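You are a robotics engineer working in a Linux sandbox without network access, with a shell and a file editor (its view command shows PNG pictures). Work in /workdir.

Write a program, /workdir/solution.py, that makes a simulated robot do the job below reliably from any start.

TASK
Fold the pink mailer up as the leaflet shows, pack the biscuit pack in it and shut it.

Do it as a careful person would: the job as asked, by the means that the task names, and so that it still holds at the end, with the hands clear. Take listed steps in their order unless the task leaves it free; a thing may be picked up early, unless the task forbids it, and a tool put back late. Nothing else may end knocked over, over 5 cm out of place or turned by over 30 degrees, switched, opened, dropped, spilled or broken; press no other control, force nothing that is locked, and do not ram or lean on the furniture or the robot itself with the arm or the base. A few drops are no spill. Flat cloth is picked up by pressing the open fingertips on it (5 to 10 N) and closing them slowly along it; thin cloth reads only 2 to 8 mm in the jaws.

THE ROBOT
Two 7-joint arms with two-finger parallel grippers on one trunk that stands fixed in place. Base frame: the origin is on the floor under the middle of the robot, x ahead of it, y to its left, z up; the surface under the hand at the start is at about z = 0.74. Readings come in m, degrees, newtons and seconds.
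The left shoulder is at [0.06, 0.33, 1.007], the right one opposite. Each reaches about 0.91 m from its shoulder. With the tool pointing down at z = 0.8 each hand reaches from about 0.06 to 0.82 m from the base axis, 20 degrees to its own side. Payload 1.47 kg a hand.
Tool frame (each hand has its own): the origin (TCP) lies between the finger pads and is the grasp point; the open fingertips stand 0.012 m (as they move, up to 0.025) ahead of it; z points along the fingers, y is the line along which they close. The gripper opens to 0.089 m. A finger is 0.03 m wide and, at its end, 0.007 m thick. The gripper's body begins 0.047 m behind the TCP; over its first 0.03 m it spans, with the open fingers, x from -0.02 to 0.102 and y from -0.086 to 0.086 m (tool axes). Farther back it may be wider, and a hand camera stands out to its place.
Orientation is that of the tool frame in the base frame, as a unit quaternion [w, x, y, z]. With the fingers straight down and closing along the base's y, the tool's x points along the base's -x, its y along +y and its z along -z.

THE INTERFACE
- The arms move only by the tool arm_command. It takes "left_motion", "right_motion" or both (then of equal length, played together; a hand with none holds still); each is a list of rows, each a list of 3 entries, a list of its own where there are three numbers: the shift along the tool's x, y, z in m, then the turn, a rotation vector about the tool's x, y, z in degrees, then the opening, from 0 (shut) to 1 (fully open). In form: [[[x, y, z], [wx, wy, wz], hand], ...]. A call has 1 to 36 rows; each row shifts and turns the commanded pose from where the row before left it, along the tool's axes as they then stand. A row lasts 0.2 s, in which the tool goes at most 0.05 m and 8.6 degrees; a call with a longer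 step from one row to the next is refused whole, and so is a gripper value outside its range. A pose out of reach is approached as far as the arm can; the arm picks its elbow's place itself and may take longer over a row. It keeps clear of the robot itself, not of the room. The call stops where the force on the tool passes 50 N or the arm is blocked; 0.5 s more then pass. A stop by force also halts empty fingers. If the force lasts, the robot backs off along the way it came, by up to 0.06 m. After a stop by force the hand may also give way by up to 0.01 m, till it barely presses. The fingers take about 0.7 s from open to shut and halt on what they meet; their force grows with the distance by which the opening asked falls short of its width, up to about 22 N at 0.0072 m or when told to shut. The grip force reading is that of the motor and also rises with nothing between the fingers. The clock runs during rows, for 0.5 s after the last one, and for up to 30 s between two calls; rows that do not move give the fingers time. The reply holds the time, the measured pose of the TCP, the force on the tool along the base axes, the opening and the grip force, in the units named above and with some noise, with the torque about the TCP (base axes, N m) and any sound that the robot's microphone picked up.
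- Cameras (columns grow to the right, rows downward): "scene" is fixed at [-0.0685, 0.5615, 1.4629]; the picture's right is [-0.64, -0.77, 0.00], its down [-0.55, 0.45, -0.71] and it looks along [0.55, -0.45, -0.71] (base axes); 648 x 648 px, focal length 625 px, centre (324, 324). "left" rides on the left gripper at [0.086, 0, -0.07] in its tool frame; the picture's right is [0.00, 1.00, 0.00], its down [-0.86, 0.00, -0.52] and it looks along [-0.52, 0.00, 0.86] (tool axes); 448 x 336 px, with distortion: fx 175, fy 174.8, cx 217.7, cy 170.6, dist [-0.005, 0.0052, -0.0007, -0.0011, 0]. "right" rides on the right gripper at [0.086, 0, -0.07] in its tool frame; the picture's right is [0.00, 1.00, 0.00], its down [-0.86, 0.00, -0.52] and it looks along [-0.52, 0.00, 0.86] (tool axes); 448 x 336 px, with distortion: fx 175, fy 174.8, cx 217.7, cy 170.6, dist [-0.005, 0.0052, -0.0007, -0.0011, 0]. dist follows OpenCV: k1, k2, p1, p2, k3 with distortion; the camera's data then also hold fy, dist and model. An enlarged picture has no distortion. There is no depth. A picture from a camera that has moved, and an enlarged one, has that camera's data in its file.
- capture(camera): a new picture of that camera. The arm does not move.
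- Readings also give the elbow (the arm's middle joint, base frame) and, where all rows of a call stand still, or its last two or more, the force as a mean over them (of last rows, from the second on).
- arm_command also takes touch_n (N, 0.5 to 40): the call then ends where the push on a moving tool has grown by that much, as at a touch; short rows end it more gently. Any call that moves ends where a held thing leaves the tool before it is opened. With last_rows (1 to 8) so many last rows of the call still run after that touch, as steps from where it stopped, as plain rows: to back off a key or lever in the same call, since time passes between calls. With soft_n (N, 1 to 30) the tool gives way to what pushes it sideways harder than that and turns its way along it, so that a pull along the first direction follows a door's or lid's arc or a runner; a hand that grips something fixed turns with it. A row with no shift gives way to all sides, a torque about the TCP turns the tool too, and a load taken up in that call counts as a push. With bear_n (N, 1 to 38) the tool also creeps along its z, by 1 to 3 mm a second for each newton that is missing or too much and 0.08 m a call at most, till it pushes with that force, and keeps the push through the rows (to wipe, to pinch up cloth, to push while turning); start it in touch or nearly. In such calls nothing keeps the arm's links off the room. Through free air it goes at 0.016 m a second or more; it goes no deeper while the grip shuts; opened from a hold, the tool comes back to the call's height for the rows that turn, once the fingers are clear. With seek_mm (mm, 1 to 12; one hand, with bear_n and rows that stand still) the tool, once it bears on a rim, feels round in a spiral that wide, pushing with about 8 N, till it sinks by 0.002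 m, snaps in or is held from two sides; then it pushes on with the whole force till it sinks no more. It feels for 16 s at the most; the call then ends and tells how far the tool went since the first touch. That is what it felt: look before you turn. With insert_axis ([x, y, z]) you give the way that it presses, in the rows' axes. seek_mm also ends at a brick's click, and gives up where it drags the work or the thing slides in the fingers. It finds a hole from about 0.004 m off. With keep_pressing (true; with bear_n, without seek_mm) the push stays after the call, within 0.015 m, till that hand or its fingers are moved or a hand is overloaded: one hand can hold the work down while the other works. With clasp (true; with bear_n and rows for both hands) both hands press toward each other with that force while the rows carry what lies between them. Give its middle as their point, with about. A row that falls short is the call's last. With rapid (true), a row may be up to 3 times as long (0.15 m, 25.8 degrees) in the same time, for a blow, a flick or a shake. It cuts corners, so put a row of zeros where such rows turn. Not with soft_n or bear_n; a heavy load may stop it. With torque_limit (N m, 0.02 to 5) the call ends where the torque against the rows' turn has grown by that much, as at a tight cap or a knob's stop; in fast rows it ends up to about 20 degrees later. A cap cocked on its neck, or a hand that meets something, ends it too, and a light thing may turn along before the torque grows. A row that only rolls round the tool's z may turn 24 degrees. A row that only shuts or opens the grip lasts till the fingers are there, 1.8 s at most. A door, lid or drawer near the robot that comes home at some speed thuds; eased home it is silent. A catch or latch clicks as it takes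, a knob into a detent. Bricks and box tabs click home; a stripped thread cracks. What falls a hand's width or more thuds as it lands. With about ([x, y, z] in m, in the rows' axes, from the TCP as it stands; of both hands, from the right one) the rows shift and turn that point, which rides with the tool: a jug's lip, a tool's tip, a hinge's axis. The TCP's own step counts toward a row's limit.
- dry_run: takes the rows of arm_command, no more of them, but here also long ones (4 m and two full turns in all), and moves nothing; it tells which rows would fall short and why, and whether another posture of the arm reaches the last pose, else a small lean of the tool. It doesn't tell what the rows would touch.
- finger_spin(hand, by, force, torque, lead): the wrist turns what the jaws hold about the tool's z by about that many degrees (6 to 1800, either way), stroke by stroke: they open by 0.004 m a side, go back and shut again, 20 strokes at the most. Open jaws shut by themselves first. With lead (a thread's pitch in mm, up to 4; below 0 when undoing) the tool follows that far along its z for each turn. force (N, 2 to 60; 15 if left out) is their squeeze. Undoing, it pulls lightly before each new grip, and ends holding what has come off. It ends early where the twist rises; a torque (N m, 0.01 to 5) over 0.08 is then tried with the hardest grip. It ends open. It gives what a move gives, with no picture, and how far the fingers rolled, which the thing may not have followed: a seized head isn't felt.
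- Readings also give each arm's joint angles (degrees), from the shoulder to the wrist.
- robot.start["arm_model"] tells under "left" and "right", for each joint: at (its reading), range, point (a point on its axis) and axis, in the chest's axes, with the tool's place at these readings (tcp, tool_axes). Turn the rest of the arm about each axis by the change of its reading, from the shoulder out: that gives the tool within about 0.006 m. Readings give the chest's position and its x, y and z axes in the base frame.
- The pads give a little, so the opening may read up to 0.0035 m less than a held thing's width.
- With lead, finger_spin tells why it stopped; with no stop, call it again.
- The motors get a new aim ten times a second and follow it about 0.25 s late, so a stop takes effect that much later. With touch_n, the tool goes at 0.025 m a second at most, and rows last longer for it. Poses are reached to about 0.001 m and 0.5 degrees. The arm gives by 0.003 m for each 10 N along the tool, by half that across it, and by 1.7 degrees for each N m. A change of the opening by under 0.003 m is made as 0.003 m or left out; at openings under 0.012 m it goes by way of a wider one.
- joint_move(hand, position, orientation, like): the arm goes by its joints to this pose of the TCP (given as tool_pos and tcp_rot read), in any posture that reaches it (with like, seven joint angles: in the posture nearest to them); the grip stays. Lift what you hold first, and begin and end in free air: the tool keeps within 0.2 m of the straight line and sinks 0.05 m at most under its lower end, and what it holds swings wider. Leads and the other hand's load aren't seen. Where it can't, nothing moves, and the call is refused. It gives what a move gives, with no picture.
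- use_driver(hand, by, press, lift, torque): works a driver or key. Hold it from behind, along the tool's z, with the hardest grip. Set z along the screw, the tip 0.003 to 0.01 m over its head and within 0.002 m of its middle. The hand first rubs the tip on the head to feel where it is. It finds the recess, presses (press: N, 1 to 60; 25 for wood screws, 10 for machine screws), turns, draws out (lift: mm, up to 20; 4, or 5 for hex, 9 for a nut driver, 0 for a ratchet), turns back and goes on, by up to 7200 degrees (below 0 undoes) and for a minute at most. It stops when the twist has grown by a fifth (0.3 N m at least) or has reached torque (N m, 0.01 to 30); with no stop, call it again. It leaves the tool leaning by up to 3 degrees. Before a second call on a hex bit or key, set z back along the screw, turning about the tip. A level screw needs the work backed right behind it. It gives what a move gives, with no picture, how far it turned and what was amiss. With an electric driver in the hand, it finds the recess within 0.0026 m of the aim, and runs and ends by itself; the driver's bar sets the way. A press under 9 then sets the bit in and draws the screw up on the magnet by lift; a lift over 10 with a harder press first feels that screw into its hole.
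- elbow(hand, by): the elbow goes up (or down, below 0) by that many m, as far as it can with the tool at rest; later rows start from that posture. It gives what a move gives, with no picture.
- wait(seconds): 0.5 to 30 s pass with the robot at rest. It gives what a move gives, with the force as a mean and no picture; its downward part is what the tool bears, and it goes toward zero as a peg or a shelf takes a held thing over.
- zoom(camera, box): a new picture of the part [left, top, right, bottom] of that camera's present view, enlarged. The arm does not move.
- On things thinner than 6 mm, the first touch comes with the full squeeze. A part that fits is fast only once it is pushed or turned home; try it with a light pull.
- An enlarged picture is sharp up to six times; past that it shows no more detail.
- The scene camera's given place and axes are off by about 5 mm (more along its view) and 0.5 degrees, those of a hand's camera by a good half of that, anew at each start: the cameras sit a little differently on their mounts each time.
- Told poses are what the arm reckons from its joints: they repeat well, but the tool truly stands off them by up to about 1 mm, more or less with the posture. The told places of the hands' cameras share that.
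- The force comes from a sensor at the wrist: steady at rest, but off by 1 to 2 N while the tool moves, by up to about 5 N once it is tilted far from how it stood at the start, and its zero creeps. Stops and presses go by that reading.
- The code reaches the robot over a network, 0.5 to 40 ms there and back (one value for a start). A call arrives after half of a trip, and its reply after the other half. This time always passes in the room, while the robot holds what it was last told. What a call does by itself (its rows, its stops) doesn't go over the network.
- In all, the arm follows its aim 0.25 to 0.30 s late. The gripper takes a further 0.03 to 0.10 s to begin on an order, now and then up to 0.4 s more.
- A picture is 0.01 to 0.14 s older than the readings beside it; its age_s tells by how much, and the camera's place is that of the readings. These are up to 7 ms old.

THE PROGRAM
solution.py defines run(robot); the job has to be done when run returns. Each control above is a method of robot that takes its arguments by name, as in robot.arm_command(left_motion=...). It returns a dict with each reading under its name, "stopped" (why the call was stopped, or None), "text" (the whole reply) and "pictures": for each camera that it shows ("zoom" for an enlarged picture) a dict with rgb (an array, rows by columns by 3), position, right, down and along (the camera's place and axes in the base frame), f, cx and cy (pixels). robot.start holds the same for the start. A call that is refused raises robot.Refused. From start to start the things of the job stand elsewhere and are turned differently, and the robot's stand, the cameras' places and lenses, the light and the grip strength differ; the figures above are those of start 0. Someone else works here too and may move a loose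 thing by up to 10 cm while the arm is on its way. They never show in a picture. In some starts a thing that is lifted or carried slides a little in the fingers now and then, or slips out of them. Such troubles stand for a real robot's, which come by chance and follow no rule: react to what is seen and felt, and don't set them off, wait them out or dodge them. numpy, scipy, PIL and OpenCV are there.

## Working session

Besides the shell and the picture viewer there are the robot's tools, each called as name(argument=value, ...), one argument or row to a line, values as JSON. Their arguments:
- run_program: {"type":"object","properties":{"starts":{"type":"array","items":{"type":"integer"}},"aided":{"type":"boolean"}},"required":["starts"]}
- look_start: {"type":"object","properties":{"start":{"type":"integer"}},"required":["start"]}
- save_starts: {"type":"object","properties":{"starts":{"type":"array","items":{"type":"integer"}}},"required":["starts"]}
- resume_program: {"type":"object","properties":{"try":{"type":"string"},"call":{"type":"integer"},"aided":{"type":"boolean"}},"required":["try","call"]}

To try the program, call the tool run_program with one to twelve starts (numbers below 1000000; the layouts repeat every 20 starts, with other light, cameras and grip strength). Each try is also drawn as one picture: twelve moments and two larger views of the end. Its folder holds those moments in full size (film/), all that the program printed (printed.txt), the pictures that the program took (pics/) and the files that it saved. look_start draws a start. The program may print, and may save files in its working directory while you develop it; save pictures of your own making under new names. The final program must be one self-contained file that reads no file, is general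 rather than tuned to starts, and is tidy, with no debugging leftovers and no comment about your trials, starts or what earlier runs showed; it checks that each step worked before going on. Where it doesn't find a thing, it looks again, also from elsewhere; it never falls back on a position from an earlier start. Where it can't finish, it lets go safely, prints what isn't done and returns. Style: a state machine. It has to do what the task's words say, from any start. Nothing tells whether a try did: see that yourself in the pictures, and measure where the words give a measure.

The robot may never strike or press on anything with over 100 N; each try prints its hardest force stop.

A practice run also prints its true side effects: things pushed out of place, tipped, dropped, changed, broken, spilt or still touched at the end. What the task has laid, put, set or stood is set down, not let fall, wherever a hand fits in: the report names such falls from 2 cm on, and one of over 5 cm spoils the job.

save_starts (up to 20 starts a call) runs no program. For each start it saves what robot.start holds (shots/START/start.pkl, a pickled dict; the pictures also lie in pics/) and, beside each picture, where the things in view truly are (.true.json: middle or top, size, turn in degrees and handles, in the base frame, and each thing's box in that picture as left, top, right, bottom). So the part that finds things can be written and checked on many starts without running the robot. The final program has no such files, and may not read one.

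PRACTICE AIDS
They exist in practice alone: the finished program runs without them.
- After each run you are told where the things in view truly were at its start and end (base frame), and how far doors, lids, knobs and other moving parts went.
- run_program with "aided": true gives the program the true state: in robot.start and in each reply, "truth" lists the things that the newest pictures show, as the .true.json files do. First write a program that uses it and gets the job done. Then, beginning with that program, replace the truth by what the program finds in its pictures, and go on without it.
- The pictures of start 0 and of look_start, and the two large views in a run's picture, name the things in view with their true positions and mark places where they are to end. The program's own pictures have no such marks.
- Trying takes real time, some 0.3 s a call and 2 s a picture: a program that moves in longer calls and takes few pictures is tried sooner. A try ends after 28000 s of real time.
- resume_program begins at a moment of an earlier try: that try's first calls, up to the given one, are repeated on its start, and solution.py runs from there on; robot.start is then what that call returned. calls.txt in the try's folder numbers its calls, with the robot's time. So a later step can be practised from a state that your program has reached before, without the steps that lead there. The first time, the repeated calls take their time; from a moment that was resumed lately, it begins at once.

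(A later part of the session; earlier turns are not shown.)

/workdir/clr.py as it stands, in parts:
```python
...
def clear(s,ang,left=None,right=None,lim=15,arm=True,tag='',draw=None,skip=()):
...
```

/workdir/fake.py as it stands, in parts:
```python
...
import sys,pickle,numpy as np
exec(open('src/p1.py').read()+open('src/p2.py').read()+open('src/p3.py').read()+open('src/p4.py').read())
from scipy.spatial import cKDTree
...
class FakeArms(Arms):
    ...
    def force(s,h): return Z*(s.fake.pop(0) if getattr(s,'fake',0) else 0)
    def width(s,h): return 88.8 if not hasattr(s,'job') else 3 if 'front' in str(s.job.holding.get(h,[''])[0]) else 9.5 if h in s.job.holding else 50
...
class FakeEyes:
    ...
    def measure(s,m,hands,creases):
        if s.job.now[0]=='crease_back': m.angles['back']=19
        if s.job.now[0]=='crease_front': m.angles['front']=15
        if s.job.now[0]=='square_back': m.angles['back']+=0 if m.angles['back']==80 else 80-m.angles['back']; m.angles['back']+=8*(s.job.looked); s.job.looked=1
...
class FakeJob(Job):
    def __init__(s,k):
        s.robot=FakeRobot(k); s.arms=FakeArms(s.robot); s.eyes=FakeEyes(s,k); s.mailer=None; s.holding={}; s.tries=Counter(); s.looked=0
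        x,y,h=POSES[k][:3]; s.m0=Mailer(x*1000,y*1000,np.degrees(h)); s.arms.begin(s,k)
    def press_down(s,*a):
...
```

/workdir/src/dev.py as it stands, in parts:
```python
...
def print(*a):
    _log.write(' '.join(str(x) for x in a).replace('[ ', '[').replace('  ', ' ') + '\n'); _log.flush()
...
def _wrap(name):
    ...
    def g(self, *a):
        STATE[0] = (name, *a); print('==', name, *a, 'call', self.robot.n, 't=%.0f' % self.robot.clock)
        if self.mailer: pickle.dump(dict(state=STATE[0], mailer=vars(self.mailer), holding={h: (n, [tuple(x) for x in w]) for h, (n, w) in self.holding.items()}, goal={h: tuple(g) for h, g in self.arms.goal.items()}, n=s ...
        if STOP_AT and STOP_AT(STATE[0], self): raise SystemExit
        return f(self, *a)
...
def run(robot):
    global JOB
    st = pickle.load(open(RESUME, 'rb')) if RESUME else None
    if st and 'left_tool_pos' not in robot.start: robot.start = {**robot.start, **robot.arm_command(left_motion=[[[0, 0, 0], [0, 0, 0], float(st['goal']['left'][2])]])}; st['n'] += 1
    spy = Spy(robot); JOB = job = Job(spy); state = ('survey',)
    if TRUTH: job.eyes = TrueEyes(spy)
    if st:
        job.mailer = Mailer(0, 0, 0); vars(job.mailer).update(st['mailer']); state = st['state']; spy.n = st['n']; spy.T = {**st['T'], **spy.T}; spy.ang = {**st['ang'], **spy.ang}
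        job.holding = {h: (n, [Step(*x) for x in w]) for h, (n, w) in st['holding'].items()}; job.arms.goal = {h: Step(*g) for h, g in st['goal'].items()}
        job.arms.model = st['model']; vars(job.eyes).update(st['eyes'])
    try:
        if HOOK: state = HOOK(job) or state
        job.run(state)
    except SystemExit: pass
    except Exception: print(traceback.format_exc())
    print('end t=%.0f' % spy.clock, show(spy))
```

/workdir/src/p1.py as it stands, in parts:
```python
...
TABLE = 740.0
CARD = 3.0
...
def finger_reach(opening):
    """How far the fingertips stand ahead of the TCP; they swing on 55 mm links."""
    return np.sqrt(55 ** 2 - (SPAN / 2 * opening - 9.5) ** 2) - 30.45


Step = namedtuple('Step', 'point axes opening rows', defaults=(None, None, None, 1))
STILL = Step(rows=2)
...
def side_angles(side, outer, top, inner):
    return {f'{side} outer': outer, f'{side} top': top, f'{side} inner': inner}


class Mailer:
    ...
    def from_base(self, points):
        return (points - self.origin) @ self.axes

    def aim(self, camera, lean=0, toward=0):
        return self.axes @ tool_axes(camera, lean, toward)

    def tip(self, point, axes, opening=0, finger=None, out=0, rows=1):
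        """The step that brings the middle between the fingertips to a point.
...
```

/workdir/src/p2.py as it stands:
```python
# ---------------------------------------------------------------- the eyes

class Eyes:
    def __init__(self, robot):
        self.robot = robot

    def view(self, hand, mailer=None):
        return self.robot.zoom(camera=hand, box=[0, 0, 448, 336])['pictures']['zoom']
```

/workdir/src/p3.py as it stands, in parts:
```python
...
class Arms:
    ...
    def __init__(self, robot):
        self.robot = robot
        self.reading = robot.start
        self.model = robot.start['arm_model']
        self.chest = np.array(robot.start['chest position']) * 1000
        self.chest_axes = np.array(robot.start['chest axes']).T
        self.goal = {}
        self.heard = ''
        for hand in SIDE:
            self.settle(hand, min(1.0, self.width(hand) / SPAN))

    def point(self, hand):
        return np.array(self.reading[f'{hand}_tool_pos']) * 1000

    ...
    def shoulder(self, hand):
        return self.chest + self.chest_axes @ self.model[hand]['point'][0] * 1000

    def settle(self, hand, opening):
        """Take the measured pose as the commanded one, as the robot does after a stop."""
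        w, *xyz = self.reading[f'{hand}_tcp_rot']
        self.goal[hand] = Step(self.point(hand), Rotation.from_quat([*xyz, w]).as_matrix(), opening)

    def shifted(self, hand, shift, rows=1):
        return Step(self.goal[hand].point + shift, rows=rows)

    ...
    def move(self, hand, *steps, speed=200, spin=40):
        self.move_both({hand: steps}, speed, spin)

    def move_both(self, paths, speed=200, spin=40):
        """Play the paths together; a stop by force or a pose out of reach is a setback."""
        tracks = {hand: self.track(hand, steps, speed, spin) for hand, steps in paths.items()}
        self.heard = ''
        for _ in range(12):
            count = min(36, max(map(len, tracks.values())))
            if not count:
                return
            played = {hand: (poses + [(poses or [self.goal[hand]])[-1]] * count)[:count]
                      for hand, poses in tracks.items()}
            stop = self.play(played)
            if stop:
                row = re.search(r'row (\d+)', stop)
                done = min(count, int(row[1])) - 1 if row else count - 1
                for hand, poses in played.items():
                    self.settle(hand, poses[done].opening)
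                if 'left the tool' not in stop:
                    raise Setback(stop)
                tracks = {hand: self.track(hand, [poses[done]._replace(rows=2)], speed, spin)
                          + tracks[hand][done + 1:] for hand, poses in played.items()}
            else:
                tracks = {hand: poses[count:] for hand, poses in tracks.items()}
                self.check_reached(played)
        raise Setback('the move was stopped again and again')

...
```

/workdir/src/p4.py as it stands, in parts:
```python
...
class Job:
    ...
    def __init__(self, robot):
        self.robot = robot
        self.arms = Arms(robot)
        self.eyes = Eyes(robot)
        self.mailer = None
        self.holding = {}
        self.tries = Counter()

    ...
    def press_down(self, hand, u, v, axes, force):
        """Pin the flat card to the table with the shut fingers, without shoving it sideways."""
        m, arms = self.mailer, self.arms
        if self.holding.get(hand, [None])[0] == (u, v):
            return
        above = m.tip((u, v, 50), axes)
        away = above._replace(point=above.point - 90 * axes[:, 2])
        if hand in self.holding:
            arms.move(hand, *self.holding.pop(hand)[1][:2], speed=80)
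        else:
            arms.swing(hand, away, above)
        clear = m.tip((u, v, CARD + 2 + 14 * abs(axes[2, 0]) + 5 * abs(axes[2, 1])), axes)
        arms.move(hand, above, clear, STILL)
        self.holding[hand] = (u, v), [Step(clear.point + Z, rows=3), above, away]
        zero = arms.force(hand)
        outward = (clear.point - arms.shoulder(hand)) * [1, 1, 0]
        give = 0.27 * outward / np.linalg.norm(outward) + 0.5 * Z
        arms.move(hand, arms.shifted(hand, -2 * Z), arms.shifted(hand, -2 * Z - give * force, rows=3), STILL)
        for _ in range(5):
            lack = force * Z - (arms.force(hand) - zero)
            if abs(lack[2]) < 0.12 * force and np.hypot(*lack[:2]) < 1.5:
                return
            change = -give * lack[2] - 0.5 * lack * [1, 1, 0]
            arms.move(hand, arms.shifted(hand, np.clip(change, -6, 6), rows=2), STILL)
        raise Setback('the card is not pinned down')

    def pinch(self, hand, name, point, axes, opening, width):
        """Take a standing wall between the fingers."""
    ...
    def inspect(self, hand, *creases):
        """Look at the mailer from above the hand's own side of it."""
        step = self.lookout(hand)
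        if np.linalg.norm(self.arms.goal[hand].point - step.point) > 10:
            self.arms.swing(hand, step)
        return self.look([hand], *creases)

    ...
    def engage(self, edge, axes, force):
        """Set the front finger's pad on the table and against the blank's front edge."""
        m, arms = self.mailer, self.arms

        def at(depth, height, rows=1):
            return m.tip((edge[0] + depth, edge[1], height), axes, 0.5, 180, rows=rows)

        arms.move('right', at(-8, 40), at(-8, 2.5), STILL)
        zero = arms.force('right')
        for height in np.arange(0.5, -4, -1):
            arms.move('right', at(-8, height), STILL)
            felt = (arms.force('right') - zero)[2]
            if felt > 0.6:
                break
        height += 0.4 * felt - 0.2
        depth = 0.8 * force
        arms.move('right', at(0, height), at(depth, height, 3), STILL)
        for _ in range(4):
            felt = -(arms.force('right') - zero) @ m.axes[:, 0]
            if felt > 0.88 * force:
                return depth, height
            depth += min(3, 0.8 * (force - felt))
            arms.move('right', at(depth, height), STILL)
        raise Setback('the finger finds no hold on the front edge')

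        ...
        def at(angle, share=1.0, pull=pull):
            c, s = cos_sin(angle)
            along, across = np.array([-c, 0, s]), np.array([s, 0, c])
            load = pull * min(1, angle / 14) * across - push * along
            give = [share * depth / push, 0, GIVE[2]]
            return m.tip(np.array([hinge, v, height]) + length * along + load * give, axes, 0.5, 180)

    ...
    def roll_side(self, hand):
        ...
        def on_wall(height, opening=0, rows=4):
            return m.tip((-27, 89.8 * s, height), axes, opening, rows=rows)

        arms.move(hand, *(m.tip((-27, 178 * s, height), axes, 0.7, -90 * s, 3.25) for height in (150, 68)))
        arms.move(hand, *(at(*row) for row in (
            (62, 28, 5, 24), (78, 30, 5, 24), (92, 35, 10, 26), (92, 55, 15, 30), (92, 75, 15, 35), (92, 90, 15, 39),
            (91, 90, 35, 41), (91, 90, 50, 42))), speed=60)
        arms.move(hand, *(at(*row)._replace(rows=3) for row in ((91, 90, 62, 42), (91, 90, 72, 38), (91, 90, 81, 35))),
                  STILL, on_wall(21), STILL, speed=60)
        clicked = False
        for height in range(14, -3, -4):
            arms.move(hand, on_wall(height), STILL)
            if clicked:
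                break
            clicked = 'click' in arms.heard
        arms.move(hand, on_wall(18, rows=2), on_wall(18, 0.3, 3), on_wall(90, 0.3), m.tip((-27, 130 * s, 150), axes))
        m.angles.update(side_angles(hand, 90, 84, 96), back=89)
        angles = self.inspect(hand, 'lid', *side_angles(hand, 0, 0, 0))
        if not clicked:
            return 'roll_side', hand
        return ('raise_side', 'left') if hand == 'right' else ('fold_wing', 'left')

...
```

```bash
cd /workdir && cat > pv.py <<'EOF'
"""pv.py cols width run/vNNN.pkl ... -> v/a.png (with the true model drawn if -t)"""
import sys,pickle,numpy as np,cv2
a=sys.argv[1:]; cols,w=int(a[0]),int(a[1]); ims=[]
for f in a[2:]:
    d=pickle.load(open(f,'rb')); im=d['pic']['rgb'][:,:,::-1].copy()
    im=cv2.resize(im,(w,w*3//4),interpolation=cv2.INTER_AREA); cv2.putText(im,f.split('/')[-1][:-4]+' '+d['cam'][0]+' '+' '.join(d['state']),(4,16),0,.5,(0,255,255),1); ims.append(im)
while len(ims)%cols: ims.append(ims[0]*0)
cv2.imwrite('v/a.png',np.vstack([np.hstack(ims[i:i+cols]) for i in range(0,len(ims),cols)]))
EOF
ls runs/045_start8/*.pkl; python pv.py 3 560 runs/045_start8/v0{05,07,10,12,19,20}.pkl; python -c "
import pickle
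d=pickle.load(open('runs/045_start8/v020.pkl','rb'));print({k:(v.shape if k=='rgb' else v) for k,v in d['pic'].items()})"; grep -n "13\.\|click\| 21 \|width" runs/039*/log.txt | head -20; tail -22 runs/039*/log.txt | cut -c1-200
```

```text
runs/045_start8/s012.pkl
runs/045_start8/s034.pkl
runs/045_start8/v005.pkl
runs/045_start8/v007.pkl
runs/045_start8/v010.pkl
runs/045_start8/v012.pkl
runs/045_start8/v019.pkl
runs/045_start8/v020.pkl
runs/045_start8/v033.pkl
runs/045_start8/v034.pkl
{'position': array([0.2144, 0.0712, 0.9545]), 'right': array([ 0.9935, -0.0701,  0.09  ]), 'down': array([-0.1065, -0.8518,  0.5128]), 'along': array([ 0.0407, -0.519 , -0.8537]), 'f': 173.0, 'cx': 219.3, 'cy': 168.5, 'age_s': 0.026, 'rgb': (333, 448, 3)}
15:heard: click, click 0.0095
[92, 90, 15] F[ 0.4 -2.5  3.3] FW=90 LBE=90 LFE=90 LIW=97 LLW=92 LOW=90 LWT=82 RBE=91 RFE=94 RIW=10 ROW=90 RWT=96 
STOP stopped in row 3 (right hand): the held thing left the tool; the commanded pose is now the measured one
[91, 90, 35] F[-0.3 -1.6  4.3] FW=90 LBE=90 LFE=90 LIW=97 LLW=92 LOW=90 LWT=82 RBE=93 RFE=93 RIW=24 ROW=90 RWT=99 
[91, 90, 62] F[ 0.4 -0.5  3.9] FW=90 LBE=90 LFE=90 LIW=97 LLW=92 LOW=90 LWT=82 RBE=92 RFE=93 RIW=52 ROW=90 RWT=99 ((0.439, 0.203, 0.742), -115.0, 0)
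[91, 90, 72] F[-0.3  0.1  0.7] FW=90 LBE=90 LFE=90 LIW=97 LLW=92 LOW=90 LWT=82 RBE=90 RFE=90 RIW=63 ROW=89 RWT=97 ((0.439, 0.202, 0.742), -115.0, 0)
[91, 90, 81] F[-0.5  2.7 -0.4] FW=90 LBE=90 LFE=90 LIW=97 LLW=92 LOW=90 LWT=82 RBE=89 RFE=90 RIW=79 ROW=89 RWT=86 ((0.439, 0.201, 0.742), -115.0, 0)
21 F[0.2 0.1 0.4] FW=90 LBE=90 LFE=90 LIW=97 LLW=92 LOW=90 LWT=82 RBE=90 RFE=90 RIW=109 ROW=90 RWT=71 ((0.44, 0.202, 0.742), -115.0, 0)
 0.0092
14 F[-0.3 -5.  12.3] FW=90 LBE=90 LFE=90 LIW=97 LLW=92 LOW=90 LWT=82 RBE=90 RFE=90 RIW=109 ROW=90 RWT=71 ((0.44, 0.203, 0.742), -115.0, 0)
 0.0092
10 F[-1.  -9.  19.6] FW=90 LBE=90 LFE=90 LIW=97 LLW=92 LOW=90 LWT=82 RBE=90 RFE=90 RIW=109 ROW=90 RWT=71 
 0.0092
6 F[ -1.5 -12.2  25.3] FW=90 LBE=90 LFE=90 LIW=97 LLW=92 LOW=90 LWT=82 RBE=90 RFE=90 RIW=101 ROW=90 RWT=80 
heard: click, click 0.0095
off F[-0.4  0.3 -0.1] FW=90 LBE=90 LFE=90 LIW=97 LLW=92 LOW=90 LWT=82 RBE=90 RFE=90 RIW=99 ROW=90 RWT=80 ((0.439, 0.202, 0.742), -115.0, 0)
jmove right [  33.   -7.   -0.  150.  122.   33. -144.] [32.2, -7.2, 0.3, 150.5, 121.9, 33.2, -143.9] None [-0.2 -0.2  0.2]
2 F[0.7 0.6 0.4] BW=91 FW=91 LBE=90 LFE=90 LIW=97 LLW=92 LOW=90 LWT=82 RBE=90 RIW=99 RLW=11 ROW=90 RWT=80 ((0.438, 0.202, 0.743), -115.0, 1)
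4 F[ 0.7 -1.9 -0.2] FW=91 LBE=90 LFE=90 LIW=97 LLW=92 LOW=90 LWT=82 RBE=90 RFE=90 RIW=99 RLW=37 ROW=90 RWT=80 ((0.44, 0.203, 0.743), -115.0, 1)
6 F[ 0.3 -1.8 -1.1] FW=91 LBE=90 LFE=90 LIW=97 LLW=92 LOW=90 LWT=82 RBE=90 RIW=99 RLW=91 ROW=90 RWT=80 
8 F[-0.5 -1.9 -0.1] FW=90 LBE=90 LFE=90 LIW=97 LOW=90 LWT=82 L=1 RBE=90 RFE=90 RIW=99 RLW=129 ROW=90 RWT=80 ((0.44, 0.203, 0.742), -114.0, 0)
10 F[-0.1 -2.5  0. ] FW=90 LBE=90 LFE=90 LIW=97 LLW=92 LOW=90 LWT=82 RBE=90 RIW=99 RLW=158 ROW=90 RWT=80 
wing F[-0.9  0.6 -0.2] BW=90 FW=90 LBE=90 LFE=90 LIW=97 LLW=92 LOW=90 LWT=82 L=-1 RBE=90 RLW=91 ROW=90 RWT=80 ((0.439, 0.202, 0.742), -115.0, 0)
```

View /workdir/v/a.png

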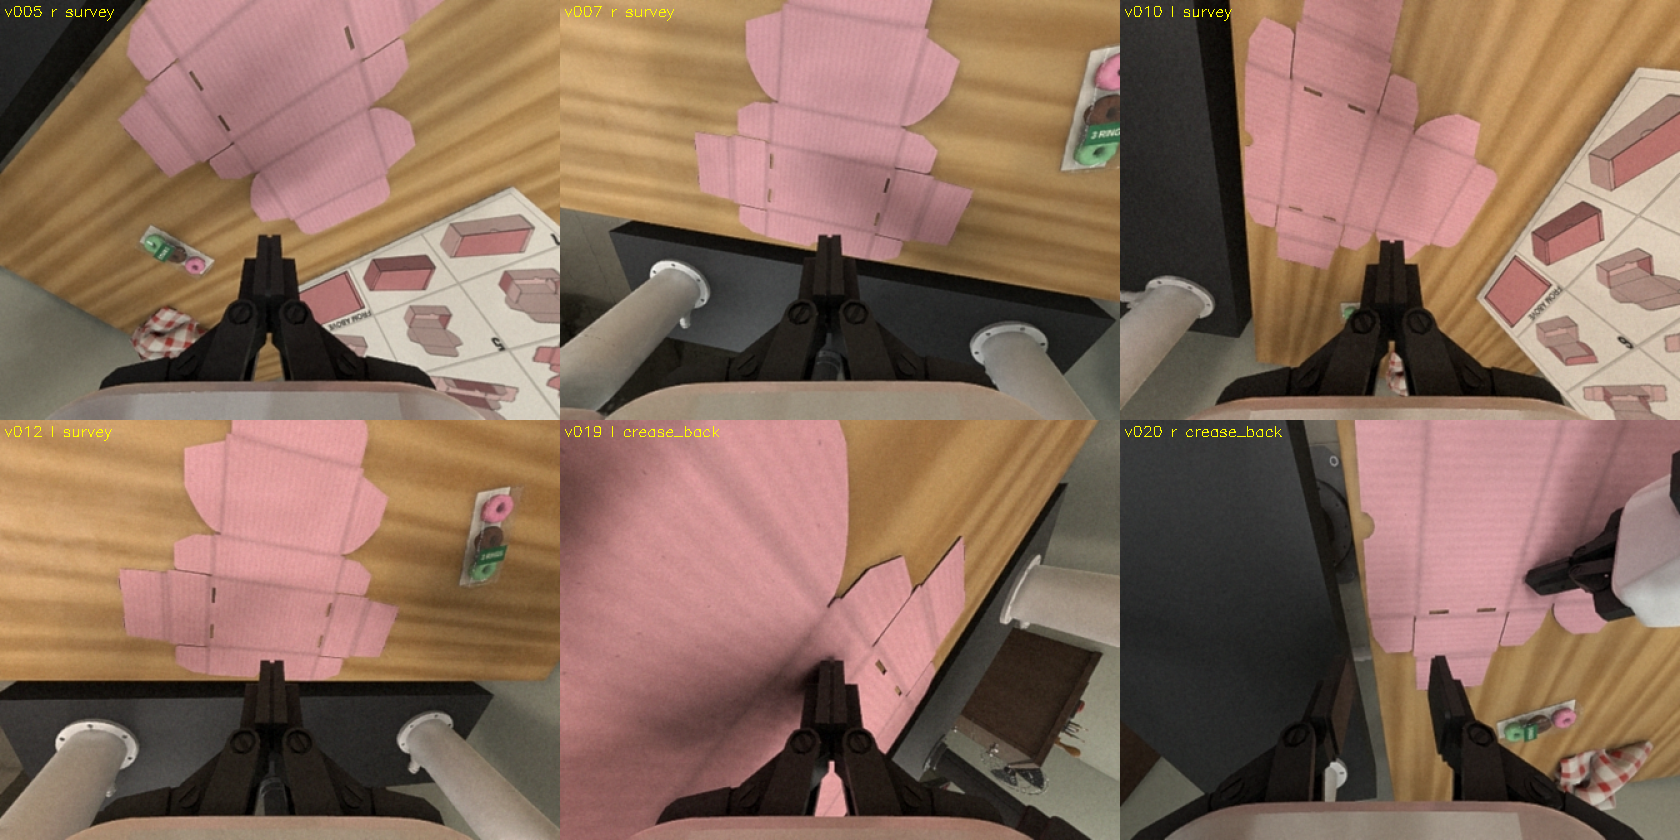

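```bash
cd /workdir && cat > e.py <<'EOF'
RESUME="/workdir/runs/045_start0/s147.pkl"
def HOOK(job):
    m,arms=job.mailer,job.arms; axes=m.aim(180); hand='right'; s=-1
    arms.move(hand,m.tip((-10,90*s,150),axes),m.tip((-10,90*s,62),axes),STILL)
    for z in np.arange(58,40,-2):
        arms.move(hand,m.tip((-10,90*s,z),axes),STILL); job.eyes.measure(m,[hand],[]); print(z,m.from_base(arms.point(hand))[2]-finger_reach(0))
        if 'click' in arms.heard or arms.force(hand)[2]>33: break
    arms.move(hand,m.tip((-10,90*s,150),axes)); job.eyes.measure(m,[hand],[])
    raise SystemExit
EOF
./B "$(cat e.py)"
```

```text
(no output)
```

resume_program(
  try="045_start0",
  call=147,
  aided=true,
)

```text
start 0: the program ran to its end; ended at 297 s after 21 calls; force stops 0; side effects: mailer front is still touched; picture: runs/046_start0/film.png
truly, at the start (base frame, m): pink mailer middle [0.37, 0.193, 0.741], turned -100.0 degrees; biscuit pack middle [0.523, -0.147, 0.75], turned 0.0 degrees; pink mailer inside top [0.374, 0.192, 0.743], turned -100.0 degrees; pink mailer right inner wall middle [0.339, 0.016, 0.741], turned to 0.0 degrees (shut 90.0, open 0.0); pink mailer right back ear middle [0.427, 0.068, 0.741], turned to 0.0 degrees (shut 90.0, open 0.0); pink mailer right lid wing middle [0.507, 0.066, 0.741], turned to 0.0 degrees (shut 90.0, open 0.0); pink mailer right wall top middle [0.344, 0.045, 0.741], turned to 0.0 degrees (shut 90.0, open 0.0); pink mailer right outer wall middle [0.349, 0.075, 0.741], turned to -0.0 degrees (shut 90.0, open 0.0); pink mailer left wall top middle [0.396, 0.34, 0.741], turned to 0.0 degrees (shut 90.0, open 0.0); pink mailer left inner wall middle [0.401, 0.369, 0.741], turned to 0.0 degrees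 (shut 90.0, open 0.0); pink mailer left outer wall middle [0.39, 0.311, 0.741], turned to -0.0 degrees (shut 90.0, open 0.0); pink mailer left back ear middle [0.466, 0.29, 0.741], turned to 0.0 degrees (shut 90.0, open 0.0); pink mailer left front ear middle [0.313, 0.317, 0.741], turned to -0.0 degrees (shut 90.0, open 0.0); pink mailer right front ear middle [0.274, 0.095, 0.741], turned to -0.0 degrees (shut 90.0, open 0.0); pink mailer left lid wing middle [0.542, 0.265, 0.741], turned to 0.0 degrees (shut 90.0, open 0.0); pink mailer lid middle [0.524, 0.166, 0.741], turned to -0.0 degrees (shut 90.0, open 0.0)
truly, at the end (base frame, m): pink mailer middle [0.41, 0.209, 0.742], turned -117.0 degrees; biscuit pack middle [0.523, -0.147, 0.75], turned 0.0 degrees; pink mailer inside top [0.413, 0.207, 0.743], turned -117.0 degrees; pink mailer left front ear middle [0.424, 0.302, 0.767], turned to 92.6 degrees (shut 90.0, open 0.0); pink mailer front wall middle [0.363, 0.233, 0.768], turned to 89.9 degrees (shut 90.0, open 0.0); pink mailer left back ear middle [0.478, 0.274, 0.768], turned to 92.9 degrees (shut 90.0, open 0.0); pink mailer left outer wall middle [0.464, 0.316, 0.742], turned to 0.3 degrees (shut 90.0, open 0.0); pink mailer right lid wing middle [0.414, 0.093, 0.846], turned to 0.3 degrees (shut 90.0, open 0.0); pink mailer tuck flap middle [0.462, 0.182, 0.919], turned to 1.2 degrees (shut 90.0, open 0.0); pink mailer left wall top middle [0.478, 0.343, 0.743], turned to -0.0 degrees (shut 90.0, open 0.0); pink mailer right wall top middle [0.369, 0.129, 0.796], turned to 70.1 degrees (shut 90.0, open 0.0); pink mailer back wall middle [0.458, 0.185, 0.768], turned to 87.2 degrees (shut 90.0, open 0.0); pink mailer lid middle [0.46, 0.183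, 0.846], turned to 1.1 degrees (shut 90.0, open 0.0); pink mailer left lid wing middle [0.506, 0.273, 0.847], turned to 0.0 degrees (shut 90.0, open 0.0); pink mailer left inner wall middle [0.491, 0.369, 0.743], turned to -0.0 degrees (shut 90.0, open 0.0); pink mailer right inner wall middle [0.371, 0.133, 0.771], turned to 106.7 degrees (shut 90.0, open 0.0)
truly, parts that move: pink mailer right inner wall turns from 90 (shut) to 0 (open) degrees: 0 at the start, 0 to 108.8 on the way, 106.7 at the end; pink mailer right back ear turns from 90 (shut) to 0 (open) degrees: 0 at the start, -39.3 to 163.8 on the way, 91.6 at the end; pink mailer right lid wing turns from 90 (shut) to 0 (open) degrees: 0 at the start, 0 to 0.4 on the way, 0.3 at the end; pink mailer right wall top turns from 90 (shut) to 0 (open) degrees: 0 at the start, 0 to 98.7 on the way, 70.1 at the end; pink mailer right outer wall turns from 90 (shut) to 0 (open) degrees: -0 at the start, -0.2 to 90.6 on the way, 90.6 at the end; pink mailer left wall top turns from 90 (shut) to 0 (open) degrees: 0 at the start, 0 to 0 on the way, -0 at the end; pink mailer left inner wall turns from 90 (shut) to 0 (open) degrees: 0 at the start, 0 to 0 on the way, -0 at the end; pink mailer left outer wall turns from 90 (shut) to 0 (open) degrees: -0 at the start, -0 to 2.6 on the way, 0.3 at the end
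```

```bash
cd /workdir && cat $(ls -d runs/* | tail -1)/log.txt
```

```text
  149 r [-0.6 0.  1.8] w0.0
 look 150 410 209 -27 t0 B=87 F=90 LBE=93 LFE=93 RBE=90 RFE=90 RI=107 RO=90 RT=70
58 58.776667076872585
  151 r [-0.5 -1.  3.9] w0.0
 look 152 410 209 -27 t0 
56 58.47666707687263
  153 r [-0.5 -1.2 6.8] w0.0
 look 154 410 209 -27 t0 
54 58.276667076872585
  155 r [-0.4 -2.9 10.2] w0.0
 look 156 410 209 -27 t0 
52 58.276667076872585
  157 r [-0.9 -4.5 13.6] w0.0
 look 158 410 210 -27 t0 
50 58.17666707687256
  159 r [-1.1 -7.2 17.5] w0.0
 look 160 410 210 -27 t0 
48 58.07666707687254
  161 r [-1.2 -9.3 21.1] w0.0
 look 162 410 210 -27 t0 RBE=92 RFE=92
46 57.976667076872516
  163 r [-1.2 -11.6 24.9] w0.0
 look 164 410 210 -27 t0 
44 57.976667076872516
  165 r [-1.8 -12.6 28. ] w0.0
 look 166 410 210 -27 t0 
42 58.07666707687254
 look 168 410 209 -27 t0 
end t=297 410 209 -27 t0 
```

```bash
cd /workdir && cat > e.py <<'EOF'
RESUME="/workdir/runs/045_start0/s147.pkl"
def HOOK(job):
    m,arms=job.mailer,job.arms; axes=m.aim(180); hand='right'; s=-1
    def on_wall(height, opening=0, rows=4): return m.tip((-27, 89.8 * s, height), axes, opening, rows=rows)
    def L(t): job.eyes.measure(m,[hand],[]); print(t,m.from_base(arms.point(hand))[2]-finger_reach(0),arms.width(hand),job.robot.ang['right top'],job.robot.ang['right inner'],arms.reading['right_gripper_force'])
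    arms.move(hand,on_wall(150,.3),on_wall(20,.3),on_wall(20),STILL); L('pinch')
    arms.move(hand,on_wall(25),STILL); L('rise')
    out=(arms.point(hand)-arms.shoulder(hand))*[1,1,0]; out/=np.linalg.norm(out)
    arms.move(hand,on_wall(21),STILL); L('level')
    for k in range(8):
        arms.move(hand,arms.shifted(hand,-2*Z-1.0*out,2),STILL); L(k)
        if 'click' in arms.heard: break
    arms.move(hand,Step(opening=.3,rows=3),on_wall(90,.3)); L('off')
    arms.move(hand,m.tip((-10,90*s,90),axes),m.tip((-10,90*s,60),axes),STILL)
    for k in range(6):
        arms.move(hand,arms.shifted(hand,-2.5*Z-1.3*out,2),STILL); L(k)
        if 'click' in arms.heard: break
    arms.move(hand,m.tip((-10,90*s,150),axes)); L('end')
    raise SystemExit
EOF
./B "$(cat e.py)"
```

```text
(no output)
```

resume_program(
  try="045_start0",
  call=147,
  aided=true,
)

```text
start 0: the program ran to its end; ended at 311 s after 31 calls; force stops 0; side effects: mailer front is still touched; picture: runs/047_start0/film.png
truly, at the start (base frame, m): pink mailer middle [0.37, 0.193, 0.741], turned -100.0 degrees; biscuit pack middle [0.523, -0.147, 0.75], turned 0.0 degrees; pink mailer inside top [0.374, 0.192, 0.743], turned -100.0 degrees; pink mailer right inner wall middle [0.339, 0.016, 0.741], turned to 0.0 degrees (shut 90.0, open 0.0); pink mailer right back ear middle [0.427, 0.068, 0.741], turned to 0.0 degrees (shut 90.0, open 0.0); pink mailer right lid wing middle [0.507, 0.066, 0.741], turned to 0.0 degrees (shut 90.0, open 0.0); pink mailer right wall top middle [0.344, 0.045, 0.741], turned to 0.0 degrees (shut 90.0, open 0.0); pink mailer right outer wall middle [0.349, 0.075, 0.741], turned to -0.0 degrees (shut 90.0, open 0.0); pink mailer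 left wall top middle [0.396, 0.34, 0.741], turned to 0.0 degrees (shut 90.0, open 0.0); pink mailer left inner wall middle [0.401, 0.369, 0.741], turned to 0.0 degrees (shut 90.0, open 0.0); pink mailer left outer wall middle [0.39, 0.311, 0.741], turned to -0.0 degrees (shut 90.0, open 0.0); pink mailer left back ear middle [0.466, 0.29, 0.741], turned to 0.0 degrees (shut 90.0, open 0.0); pink mailer left front ear middle [0.313, 0.317, 0.741], turned to -0.0 degrees (shut 90.0, open 0.0); pink mailer right front ear middle [0.274, 0.095, 0.741], turned to -0.0 degrees (shut 90.0, open 0.0); pink mailer left lid wing middle [0.542, 0.265, 0.741], turned to 0.0 degrees (shut 90.0, open 0.0); pink mailer lid middle [0.524, 0.166, 0.741], turned to -0.0 degrees (shut 90.0, open 0.0)
truly, at the end (base frame, m): pink mailer middle [0.41, 0.209, 0.742], turned -117.0 degrees; biscuit pack middle [0.523, -0.147, 0.75], turned 0.0 degrees; pink mailer inside top [0.413, 0.208, 0.743], turned -117.0 degrees; pink mailer left front ear middle [0.424, 0.302, 0.767], turned to 92.6 degrees (shut 90.0, open 0.0); pink mailer front wall middle [0.363, 0.233, 0.768], turned to 90.0 degrees (shut 90.0, open 0.0); pink mailer left back ear middle [0.477, 0.274, 0.768], turned to 92.9 degrees (shut 90.0, open 0.0); pink mailer left outer wall middle [0.464, 0.316, 0.742], turned to 0.3 degrees (shut 90.0, open 0.0); pink mailer right lid wing middle [0.413, 0.094, 0.846], turned to 0.3 degrees (shut 90.0, open 0.0); pink mailer tuck flap middle [0.46, 0.183, 0.919], turned to 1.1 degrees (shut 90.0, open 0.0); pink mailer left wall top middle [0.478, 0.343, 0.743], turned to -0.0 degrees (shut 90.0, open 0.0); pink mailer right wall top middle [0.369, 0.129, 0.795], turned to 80.5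 degrees (shut 90.0, open 0.0); pink mailer back wall middle [0.457, 0.185, 0.768], turned to 88.0 degrees (shut 90.0, open 0.0); pink mailer lid middle [0.459, 0.184, 0.846], turned to 1.1 degrees (shut 90.0, open 0.0); pink mailer left lid wing middle [0.505, 0.274, 0.847], turned to 0.0 degrees (shut 90.0, open 0.0); pink mailer left inner wall middle [0.491, 0.369, 0.743], turned to -0.0 degrees (shut 90.0, open 0.0); pink mailer right inner wall middle [0.371, 0.132, 0.77], turned to 98.6 degrees (shut 90.0, open 0.0)
truly, parts that move: pink mailer right inner wall turns from 90 (shut) to 0 (open) degrees: 0 at the start, 0 to 110.1 on the way, 98.6 at the end; pink mailer right back ear turns from 90 (shut) to 0 (open) degrees: 0 at the start, 0 to 89.5 on the way, 89.4 at the end; pink mailer right lid wing turns from 90 (shut) to 0 (open) degrees: 0 at the start, 0 to 0.3 on the way, 0.3 at the end; pink mailer right wall top turns from 90 (shut) to 0 (open) degrees: 0 at the start, 0 to 80.5 on the way, 80.5 at the end; pink mailer right outer wall turns from 90 (shut) to 0 (open) degrees: -0 at the start, -0 to 90 on the way, 89.5 at the end; pink mailer left wall top turns from 90 (shut) to 0 (open) degrees: 0 at the start, 0 to 0 on the way, -0 at the end; pink mailer left inner wall turns from 90 (shut) to 0 (open) degrees: 0 at the start, 0 to 0 on the way, -0 at the end; pink mailer left outer wall turns from 90 (shut) to 0 (open) degrees: -0 at the start, -0 to 0.3 on the way, 0.3 at the end
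```

```bash
cd /workdir && cat $(ls -d runs/* | tail -1)/log.txt | grep -v look | sed -E 's/([0-9]\.[0-9])[0-9]+/\1/g'
```

```text
  148 r [-0.4 -0.6 2. ] w9.2
pinch 20.1 9.2 70.4 109.7 22.3
  150 r [-0.1 0.4 -3.7] w9.2
rise 23.0 9.2 70.0 110.1 22.2
level 20.4 9.2 70.3 109.8 22.2
  154 r [-0.2 -0.  2.6] w9.2
0 20.0 9.2 70.3 109.8 22.5
  156 r [-0.  1.3 3.7] w9.2
1 19.8 9.2 70.3 109.8 21.9
  158 r [-0.8 1.7 6.3] w9.2
2 19.7 9.2 70.3 109.8 21.5
  160 r [-0.9 -0.1 10.2] w9.2
3 19.7 9.2 70.3 109.8 21.4
  162 r [-0.7 -0.2 12.8] w9.2
4 19.7 9.2 70.3 109.8 21.8
  164 r [-0.6 0. 15.4] w9.2
5 19.7 9.2 70.3 109.8 22.2
  166 r [-1.3 0.5 17.8] w9.2
6 19.6 9.2 70.5 109.6 21.8
  168 r [-1.1 0.6 20.7] w9.2
7 19.5 9.2 71.2 109.0 21.8
off 89.9 26.5 73.4 105.5 0.0
  173 r [-0.1 0.  1.8] w0.0
0 57.7 0.0 78.2 100.9 16.1
  175 heard: click, click
  175 r [0. 0.1 4.7] w0.0
1 57.2 0.0 80.5 98.6 15.9
end 149.3 0.0 80.5 98.6 15.9
end t=311 410 209 -27 t0 
```

```bash
cd /workdir
python - <<'EOF'
def rep(a,b,n=1):
    global s
    assert s.count(a)>=1,a
    s=s.replace(a,b)
s=open('src/p4.py').read()
rep("""        arms.move('right', at(-8, 40), at(-8, 2.5), STILL)
        zero = arms.force('right')
        for height in np.arange(0.5, -4, -1):
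            arms.move('right', at(-8, height), STILL)
            felt = (arms.force('right') - zero)[2]
            if felt > 0.6:
                break
        height += 0.4 * felt - 0.2
        depth = 0.8 * force
        arms.move('right', at(0, height), at(depth, height, 3), STILL)
""","""        if self.level is None:
            arms.move('right', at(12, 40), at(12, CARD + 3), STILL)
            zero = arms.force('right')
            for height in np.arange(-0.5, -5, -1):
                arms.move('right', at(12, CARD + height), STILL)
                felt = (arms.force('right') - zero)[2]
                if felt > 1.2:
                    break
            self.level = height + 0.5 * felt - 0.2
        depth, height = 0.8 * force, self.level
        arms.move('right', at(-5, 20 if arms.point('right')[2] > TABLE + 60 else 8), at(-5, height + 1.5), STILL)
        zero = arms.force('right')
        arms.move('right', at(-2, height + 0.3), at(0, height), at(depth, height, 3), STILL)
""")
rep("        self.holding = {}\n","        self.level = None\n        self.holding = {}\n")
rep("""        outward = (clear.point - arms.shoulder(hand)) * [1, 1, 0]
        give = 0.27 * outward / np.linalg.norm(outward) + 0.5 * Z
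        arms.move(hand, arms.shifted(hand, -2 * Z), arms.shifted(hand, -2 * Z - give * force, rows=3), STILL)
""","""        give = arms.give(hand)
        arms.move(hand, arms.shifted(hand, -2 * Z), arms.shifted(hand, -2 * Z - give * force, rows=3), STILL)
""")
rep("""                  STILL, on_wall(21), STILL, speed=60)
        clicked = False
        for height in range(14, -3, -4):
            arms.move(hand, on_wall(height), STILL)
            if clicked:
                break
            clicked = 'click' in arms.heard
        arms.move(hand, on_wall(18, rows=2), on_wall(18, 0.3, 3), on_wall(90, 0.3), m.tip((-27, 130 * s, 150), axes))
        m.angles.update(side_angles(hand, 90, 84, 96), back=89)
        angles = self.inspect(hand, 'lid', *side_angles(hand, 0, 0, 0))
        if not clicked:
            return 'roll_side', hand
""","""                  STILL, on_wall(24), STILL, speed=60)
        for _ in range(3):
            if arms.width(hand) > 10.5:
                arms.move(hand, Step(opening=0.22, rows=3), on_wall(15, 0.22, 2), on_wall(15), on_wall(21), STILL)
        arms.heard = ''
        arms.move(hand, arms.shifted(hand, -2 * Z - 10 * arms.give(hand), rows=3), STILL,
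                  Step(opening=0.3, rows=5), on_wall(75, 0.3), m.tip((0, 90 * s, 75), axes, rows=3))
        arms.move(hand, m.tip((0, 90 * s, 59), axes), STILL, speed=60)
        for _ in range(4):
            clicked = 'click' in arms.heard
            arms.move(hand, arms.shifted(hand, -5 * arms.give(hand), rows=2), STILL)
            if clicked:
                break
        clicked = 'click' in arms.heard
        arms.move(hand, m.tip((0, 90 * s, 75), axes), m.tip((-10, 130 * s, 150), axes))
        m.angles.update(side_angles(hand, 90, 82, 98), back=89)
        angles = self.inspect(hand, 'lid', *side_angles(hand, 0, 0, 0))
        if not clicked:
            return 'roll_side', hand
""")
open('src/p4.py','w').write(s)
s=open('src/p3.py').read()
rep("""        self.heard = ''
        for _ in range(12):""","""        for _ in range(12):""")
rep("""    def settle(""",'''    def give(self, hand):
        """How far the hand yields to each newton that pushes it up: the arm swings outward too."""
        outward = (self.point(hand) - self.shoulder(hand)) * [1, 1, 0]
        return 0.27 * outward / np.linalg.norm(outward) + 0.5 * Z

    def settle(''')
open('src/p3.py','w').write(s)
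s=open('src/dev.py').read()
rep("n=self.robot.n,","level=self.level, n=self.robot.n,")
rep("job.arms.model = st['model'];","job.level = st.get('level'); job.arms.model = st['model'];")
open('src/dev.py','w').write(s)
s=open('fake.py').read()
rep("s.looked=0\n","s.looked=0; s.level=0\n")
open('fake.py','w').write(s)
EOF
./B "STOP_AT=lambda s,j: sum(j.tries.values())-len(j.tries)>=1"
```

```text
(no output)
```

run_program(
  starts=[8,1],
  aided=true,
)

```text
start 8: the program ran to its end; ended at 494 s after 247 calls; force stops 0; side effects: none; picture: runs/048_start8/film.png
truly, at the start (base frame, m): pink mailer middle [0.312, 0.044, 0.741], turned -94.0 degrees; biscuit pack middle [0.453, -0.262, 0.75], turned -165.0 degrees; pink mailer inside top [0.316, 0.044, 0.743], turned -94.0 degrees; pink mailer left lid wing middle [0.475, 0.135, 0.741], turned to 0.0 degrees (shut 90.0, open 0.0); pink mailer left back ear middle [0.397, 0.152, 0.741], turned to 0.0 degrees (shut 90.0, open 0.0); pink mailer lid middle [0.468, 0.034, 0.741], turned to -0.0 degrees (shut 90.0, open 0.0); pink mailer back wall middle [0.391, 0.039, 0.741], turned to -0.0 degrees (shut 90.0, open 0.0); pink mailer left outer wall middle [0.32, 0.164, 0.741], turned to -0.0 degrees (shut 90.0, open 0.0); pink mailer left wall top middle [0.322, 0.194, 0.741], turned to 0.0 degrees (shut 90.0, open 0.0); pink mailer tuck flap middle [0.541, 0.029, 0.741], turned to -0.0 degrees (shut 90.0, open 0.0); pink mailer left inner wall middle [0.324, 0.223, 0.741], turned to 0.0 degrees (shut 90.0, open 0.0); pink mailer right inner wall middle [0.3, -0.134, 0.741], turned to 0.0 degrees (shut 90.0, open 0.0); pink mailer right back ear middle [0.382, -0.073, 0.741], turned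 to 0.0 degrees (shut 90.0, open 0.0); pink mailer right wall top middle [0.302, -0.105, 0.741], turned to 0.0 degrees (shut 90.0, open 0.0); pink mailer right lid wing middle [0.462, -0.067, 0.741], turned to 0.0 degrees (shut 90.0, open 0.0); pink mailer right outer wall middle [0.304, -0.075, 0.741], turned to -0.0 degrees (shut 90.0, open 0.0)
truly, at the end (base frame, m): pink mailer middle [0.409, 0.207, 0.741], turned -113.0 degrees; biscuit pack middle [0.401, 0.215, 0.753], turned -117.0 degrees; pink mailer inside top [0.412, 0.206, 0.743], turned -113.0 degrees; pink mailer left wall top middle [0.444, 0.29, 0.795], turned to 81.0 degrees (shut 90.0, open 0.0); pink mailer left outer wall middle [0.445, 0.293, 0.768], turned to 89.5 degrees (shut 90.0, open 0.0); pink mailer left lid wing middle [0.441, 0.281, 0.774], turned to 93.4 degrees (shut 90.0, open 0.0); pink mailer left inner wall middle [0.443, 0.287, 0.77], turned to 98.1 degrees (shut 90.0, open 0.0); pink mailer left back ear middle [0.471, 0.279, 0.766], turned to 89.5 degrees (shut 90.0, open 0.0); pink mailer lid middle [0.409, 0.207, 0.793], turned to 90.7 degrees (shut 90.0, open 0.0); pink mailer front wall middle [0.36, 0.228, 0.768], turned to 89.4 degrees (shut 90.0, open 0.0); pink mailer tuck flap middle [0.363, 0.227, 0.768], turned to 88.8 degrees (shut 90.0, open 0.0); pink mailer right wall top middle [0.373, 0.124, 0.795], turned to 80.9 degrees (shut 90.0, open 0.0); pink mailer right back ear middle [0.4, 0.113, 0.766], turned to 89.5 degrees (shut 90.0, open 0.0); pink mailer back wall middle [0.456, 0.187, 0.768], turned to 91.0 degrees (shut 90.0, open 0.0); pink mailer right outer wall middle [0.372, 0.121, 0.768], turned to 89.5 degrees (shut 90.0, open 0.0); pink mailer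 right inner wall middle [0.375, 0.128, 0.77], turned to 98.2 degrees (shut 90.0, open 0.0)
truly, parts that move: pink mailer left lid wing turns from 90 (shut) to 0 (open) degrees: 0 at the start, 0 to 161.1 on the way, 93.4 at the end; pink mailer left back ear turns from 90 (shut) to 0 (open) degrees: 0 at the start, -43 to 160.9 on the way, 89.5 at the end; pink mailer lid turns from 90 (shut) to 0 (open) degrees: -0 at the start, -40.1 to 90.7 on the way, 90.7 at the end; pink mailer back wall turns from 90 (shut) to 0 (open) degrees: -0 at the start, -0 to 152.1 on the way, 91 at the end; pink mailer left outer wall turns from 90 (shut) to 0 (open) degrees: -0 at the start, -0 to 90.5 on the way, 89.5 at the end; pink mailer left wall top turns from 90 (shut) to 0 (open) degrees: 0 at the start, 0 to 99.1 on the way, 81 at the end; pink mailer tuck flap turns from 90 (shut) to 0 (open) degrees: -0 at the start, -0 to 102.9 on the way, 88.8 at the end; pink mailer left inner wall turns from 90 (shut) to 0 (open) degrees: 0 at the start, 0 to 109.8 on the way, 98.1 at the end

start 1: the program ran to its end; ended at 492 s after 243 calls; force stops 0; side effects: none; picture: runs/048_start1/film.png
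truly, at the start (base frame, m): pink mailer middle [0.406, 0.167, 0.741], turned -64.0 degrees; biscuit pack middle [0.547, -0.172, 0.75], turned 123.0 degrees; pink mailer inside top [0.41, 0.169, 0.743], turned -64.0 degrees; pink mailer right inner wall middle [0.486, 0.007, 0.741], turned to 0.0 degrees (shut 90.0, open 0.0); pink mailer right wall top middle [0.473, 0.033, 0.741], turned to 0.0 degrees (shut 90.0, open 0.0); pink mailer right front ear middle [0.386, 0.032, 0.741], turned to -0.0 degrees (shut 90.0, open 0.0); pink mailer right outer wall middle [0.459, 0.06, 0.741], turned to -0.0 degrees (shut 90.0, open 0.0); pink mailer right back ear middle [0.526, 0.101, 0.741], turned to 0.0 degrees (shut 90.0, open 0.0); pink mailer left outer wall middle [0.353, 0.275, 0.741], turned to -0.0 degrees (shut 90.0, open 0.0); pink mailer left back ear middle [0.426, 0.303, 0.741], turned to 0.0 degrees (shut 90.0, open 0.0); pink mailer left wall top middle [0.34, 0.302, 0.741], turned to 0.0 degrees (shut 90.0, open 0.0); pink mailer front wall middle [0.336, 0.132, 0.741], turned to 0.0 degrees (shut 90.0, open 0.0); pink mailer back wall middle [0.477, 0.202, 0.741], turned to -0.0 degrees (shut 90.0, open 0.0); pink mailer left inner wall middle [0.327, 0.328, 0.741], turned to 0.0 degrees (shut 90.0, open 0.0); pink mailer left front ear middle [0.287, 0.234, 0.741], turned to -0.0 degrees (shut 90.0, open 0.0); pink mailer right lid wing middle [0.592, 0.146, 0.741], turned to 0.0 degrees (shut 90.0, open 0.0)
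truly, at the end (base frame, m): pink mailer middle [0.461, 0.177, 0.741], turned -125.0 degrees; biscuit pack middle [0.45, 0.18, 0.753], turned 58.0 degrees; pink mailer inside top [0.465, 0.174, 0.743], turned -125.0 degrees; pink mailer right lid wing middle [0.422, 0.106, 0.827], turned to 93.9 degrees (shut 90.0, open 0.0); pink mailer left lid wing middle [0.514, 0.239, 0.827], turned to 93.1 degrees (shut 90.0, open 0.0); pink mailer tuck flap middle [0.439, 0.192, 0.878], turned to 59.9 degrees (shut 90.0, open 0.0); pink mailer right wall top middle [0.41, 0.103, 0.795], turned to 81.1 degrees (shut 90.0, open 0.0); pink mailer left wall top middle [0.513, 0.251, 0.795], turned to 81.0 degrees (shut 90.0, open 0.0); pink mailer lid middle [0.481, 0.163, 0.837], turned to 33.0 degrees (shut 90.0, open 0.0); pink mailer right outer wall middle [0.408, 0.1, 0.768], turned to 89.5 degrees (shut 90.0, open 0.0); pink mailer right front ear middle [0.386, 0.12, 0.767], turned to 89.4 degrees (shut 90.0, open 0.0); pink mailer right inner wall middle [0.412, 0.106, 0.77], turned to 98.0 degrees (shut 90.0, open 0.0); pink mailer left front ear middle [0.488, 0.268, 0.767], turned to 89.5 degrees (shut 90.0, open 0.0); pink mailer left outer wall middle [0.515, 0.254, 0.768], turned to 89.5 degrees (shut 90.0, open 0.0); pink mailer left inner wall middle [0.511, 0.248, 0.77], turned to 98.1 degrees (shut 90.0, open 0.0); pink mailer right back ear middle [0.434, 0.086, 0.766], turned to 89.5 degrees (shut 90.0, open 0.0)
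truly, parts that move: pink mailer right inner wall turns from 90 (shut) to 0 (open) degrees: 0 at the start, 0 to 107.1 on the way, 98 at the end; pink mailer right wall top turns from 90 (shut) to 0 (open) degrees: 0 at the start, 0 to 98.8 on the way, 81.1 at the end; pink mailer right front ear turns from 90 (shut) to 0 (open) degrees: -0 at the start, -27.5 to 161.7 on the way, 89.4 at the end; pink mailer right outer wall turns from 90 (shut) to 0 (open) degrees: -0 at the start, -0.1 to 90.6 on the way, 89.5 at the end; pink mailer right back ear turns from 90 (shut) to 0 (open) degrees: 0 at the start, -42.3 to 162.9 on the way, 89.5 at the end; pink mailer left outer wall turns from 90 (shut) to 0 (open) degrees: -0 at the start, -0 to 90.6 on the way, 89.5 at the end; pink mailer left back ear turns from 90 (shut) to 0 (open) degrees: 0 at the start, -42.3 to 163 on the way, 89.5 at the end; pink mailer left wall top turns from 90 (shut) to 0 (open) degrees: 0 at the start, 0 to 99.1 on the way, 81 at the end
```

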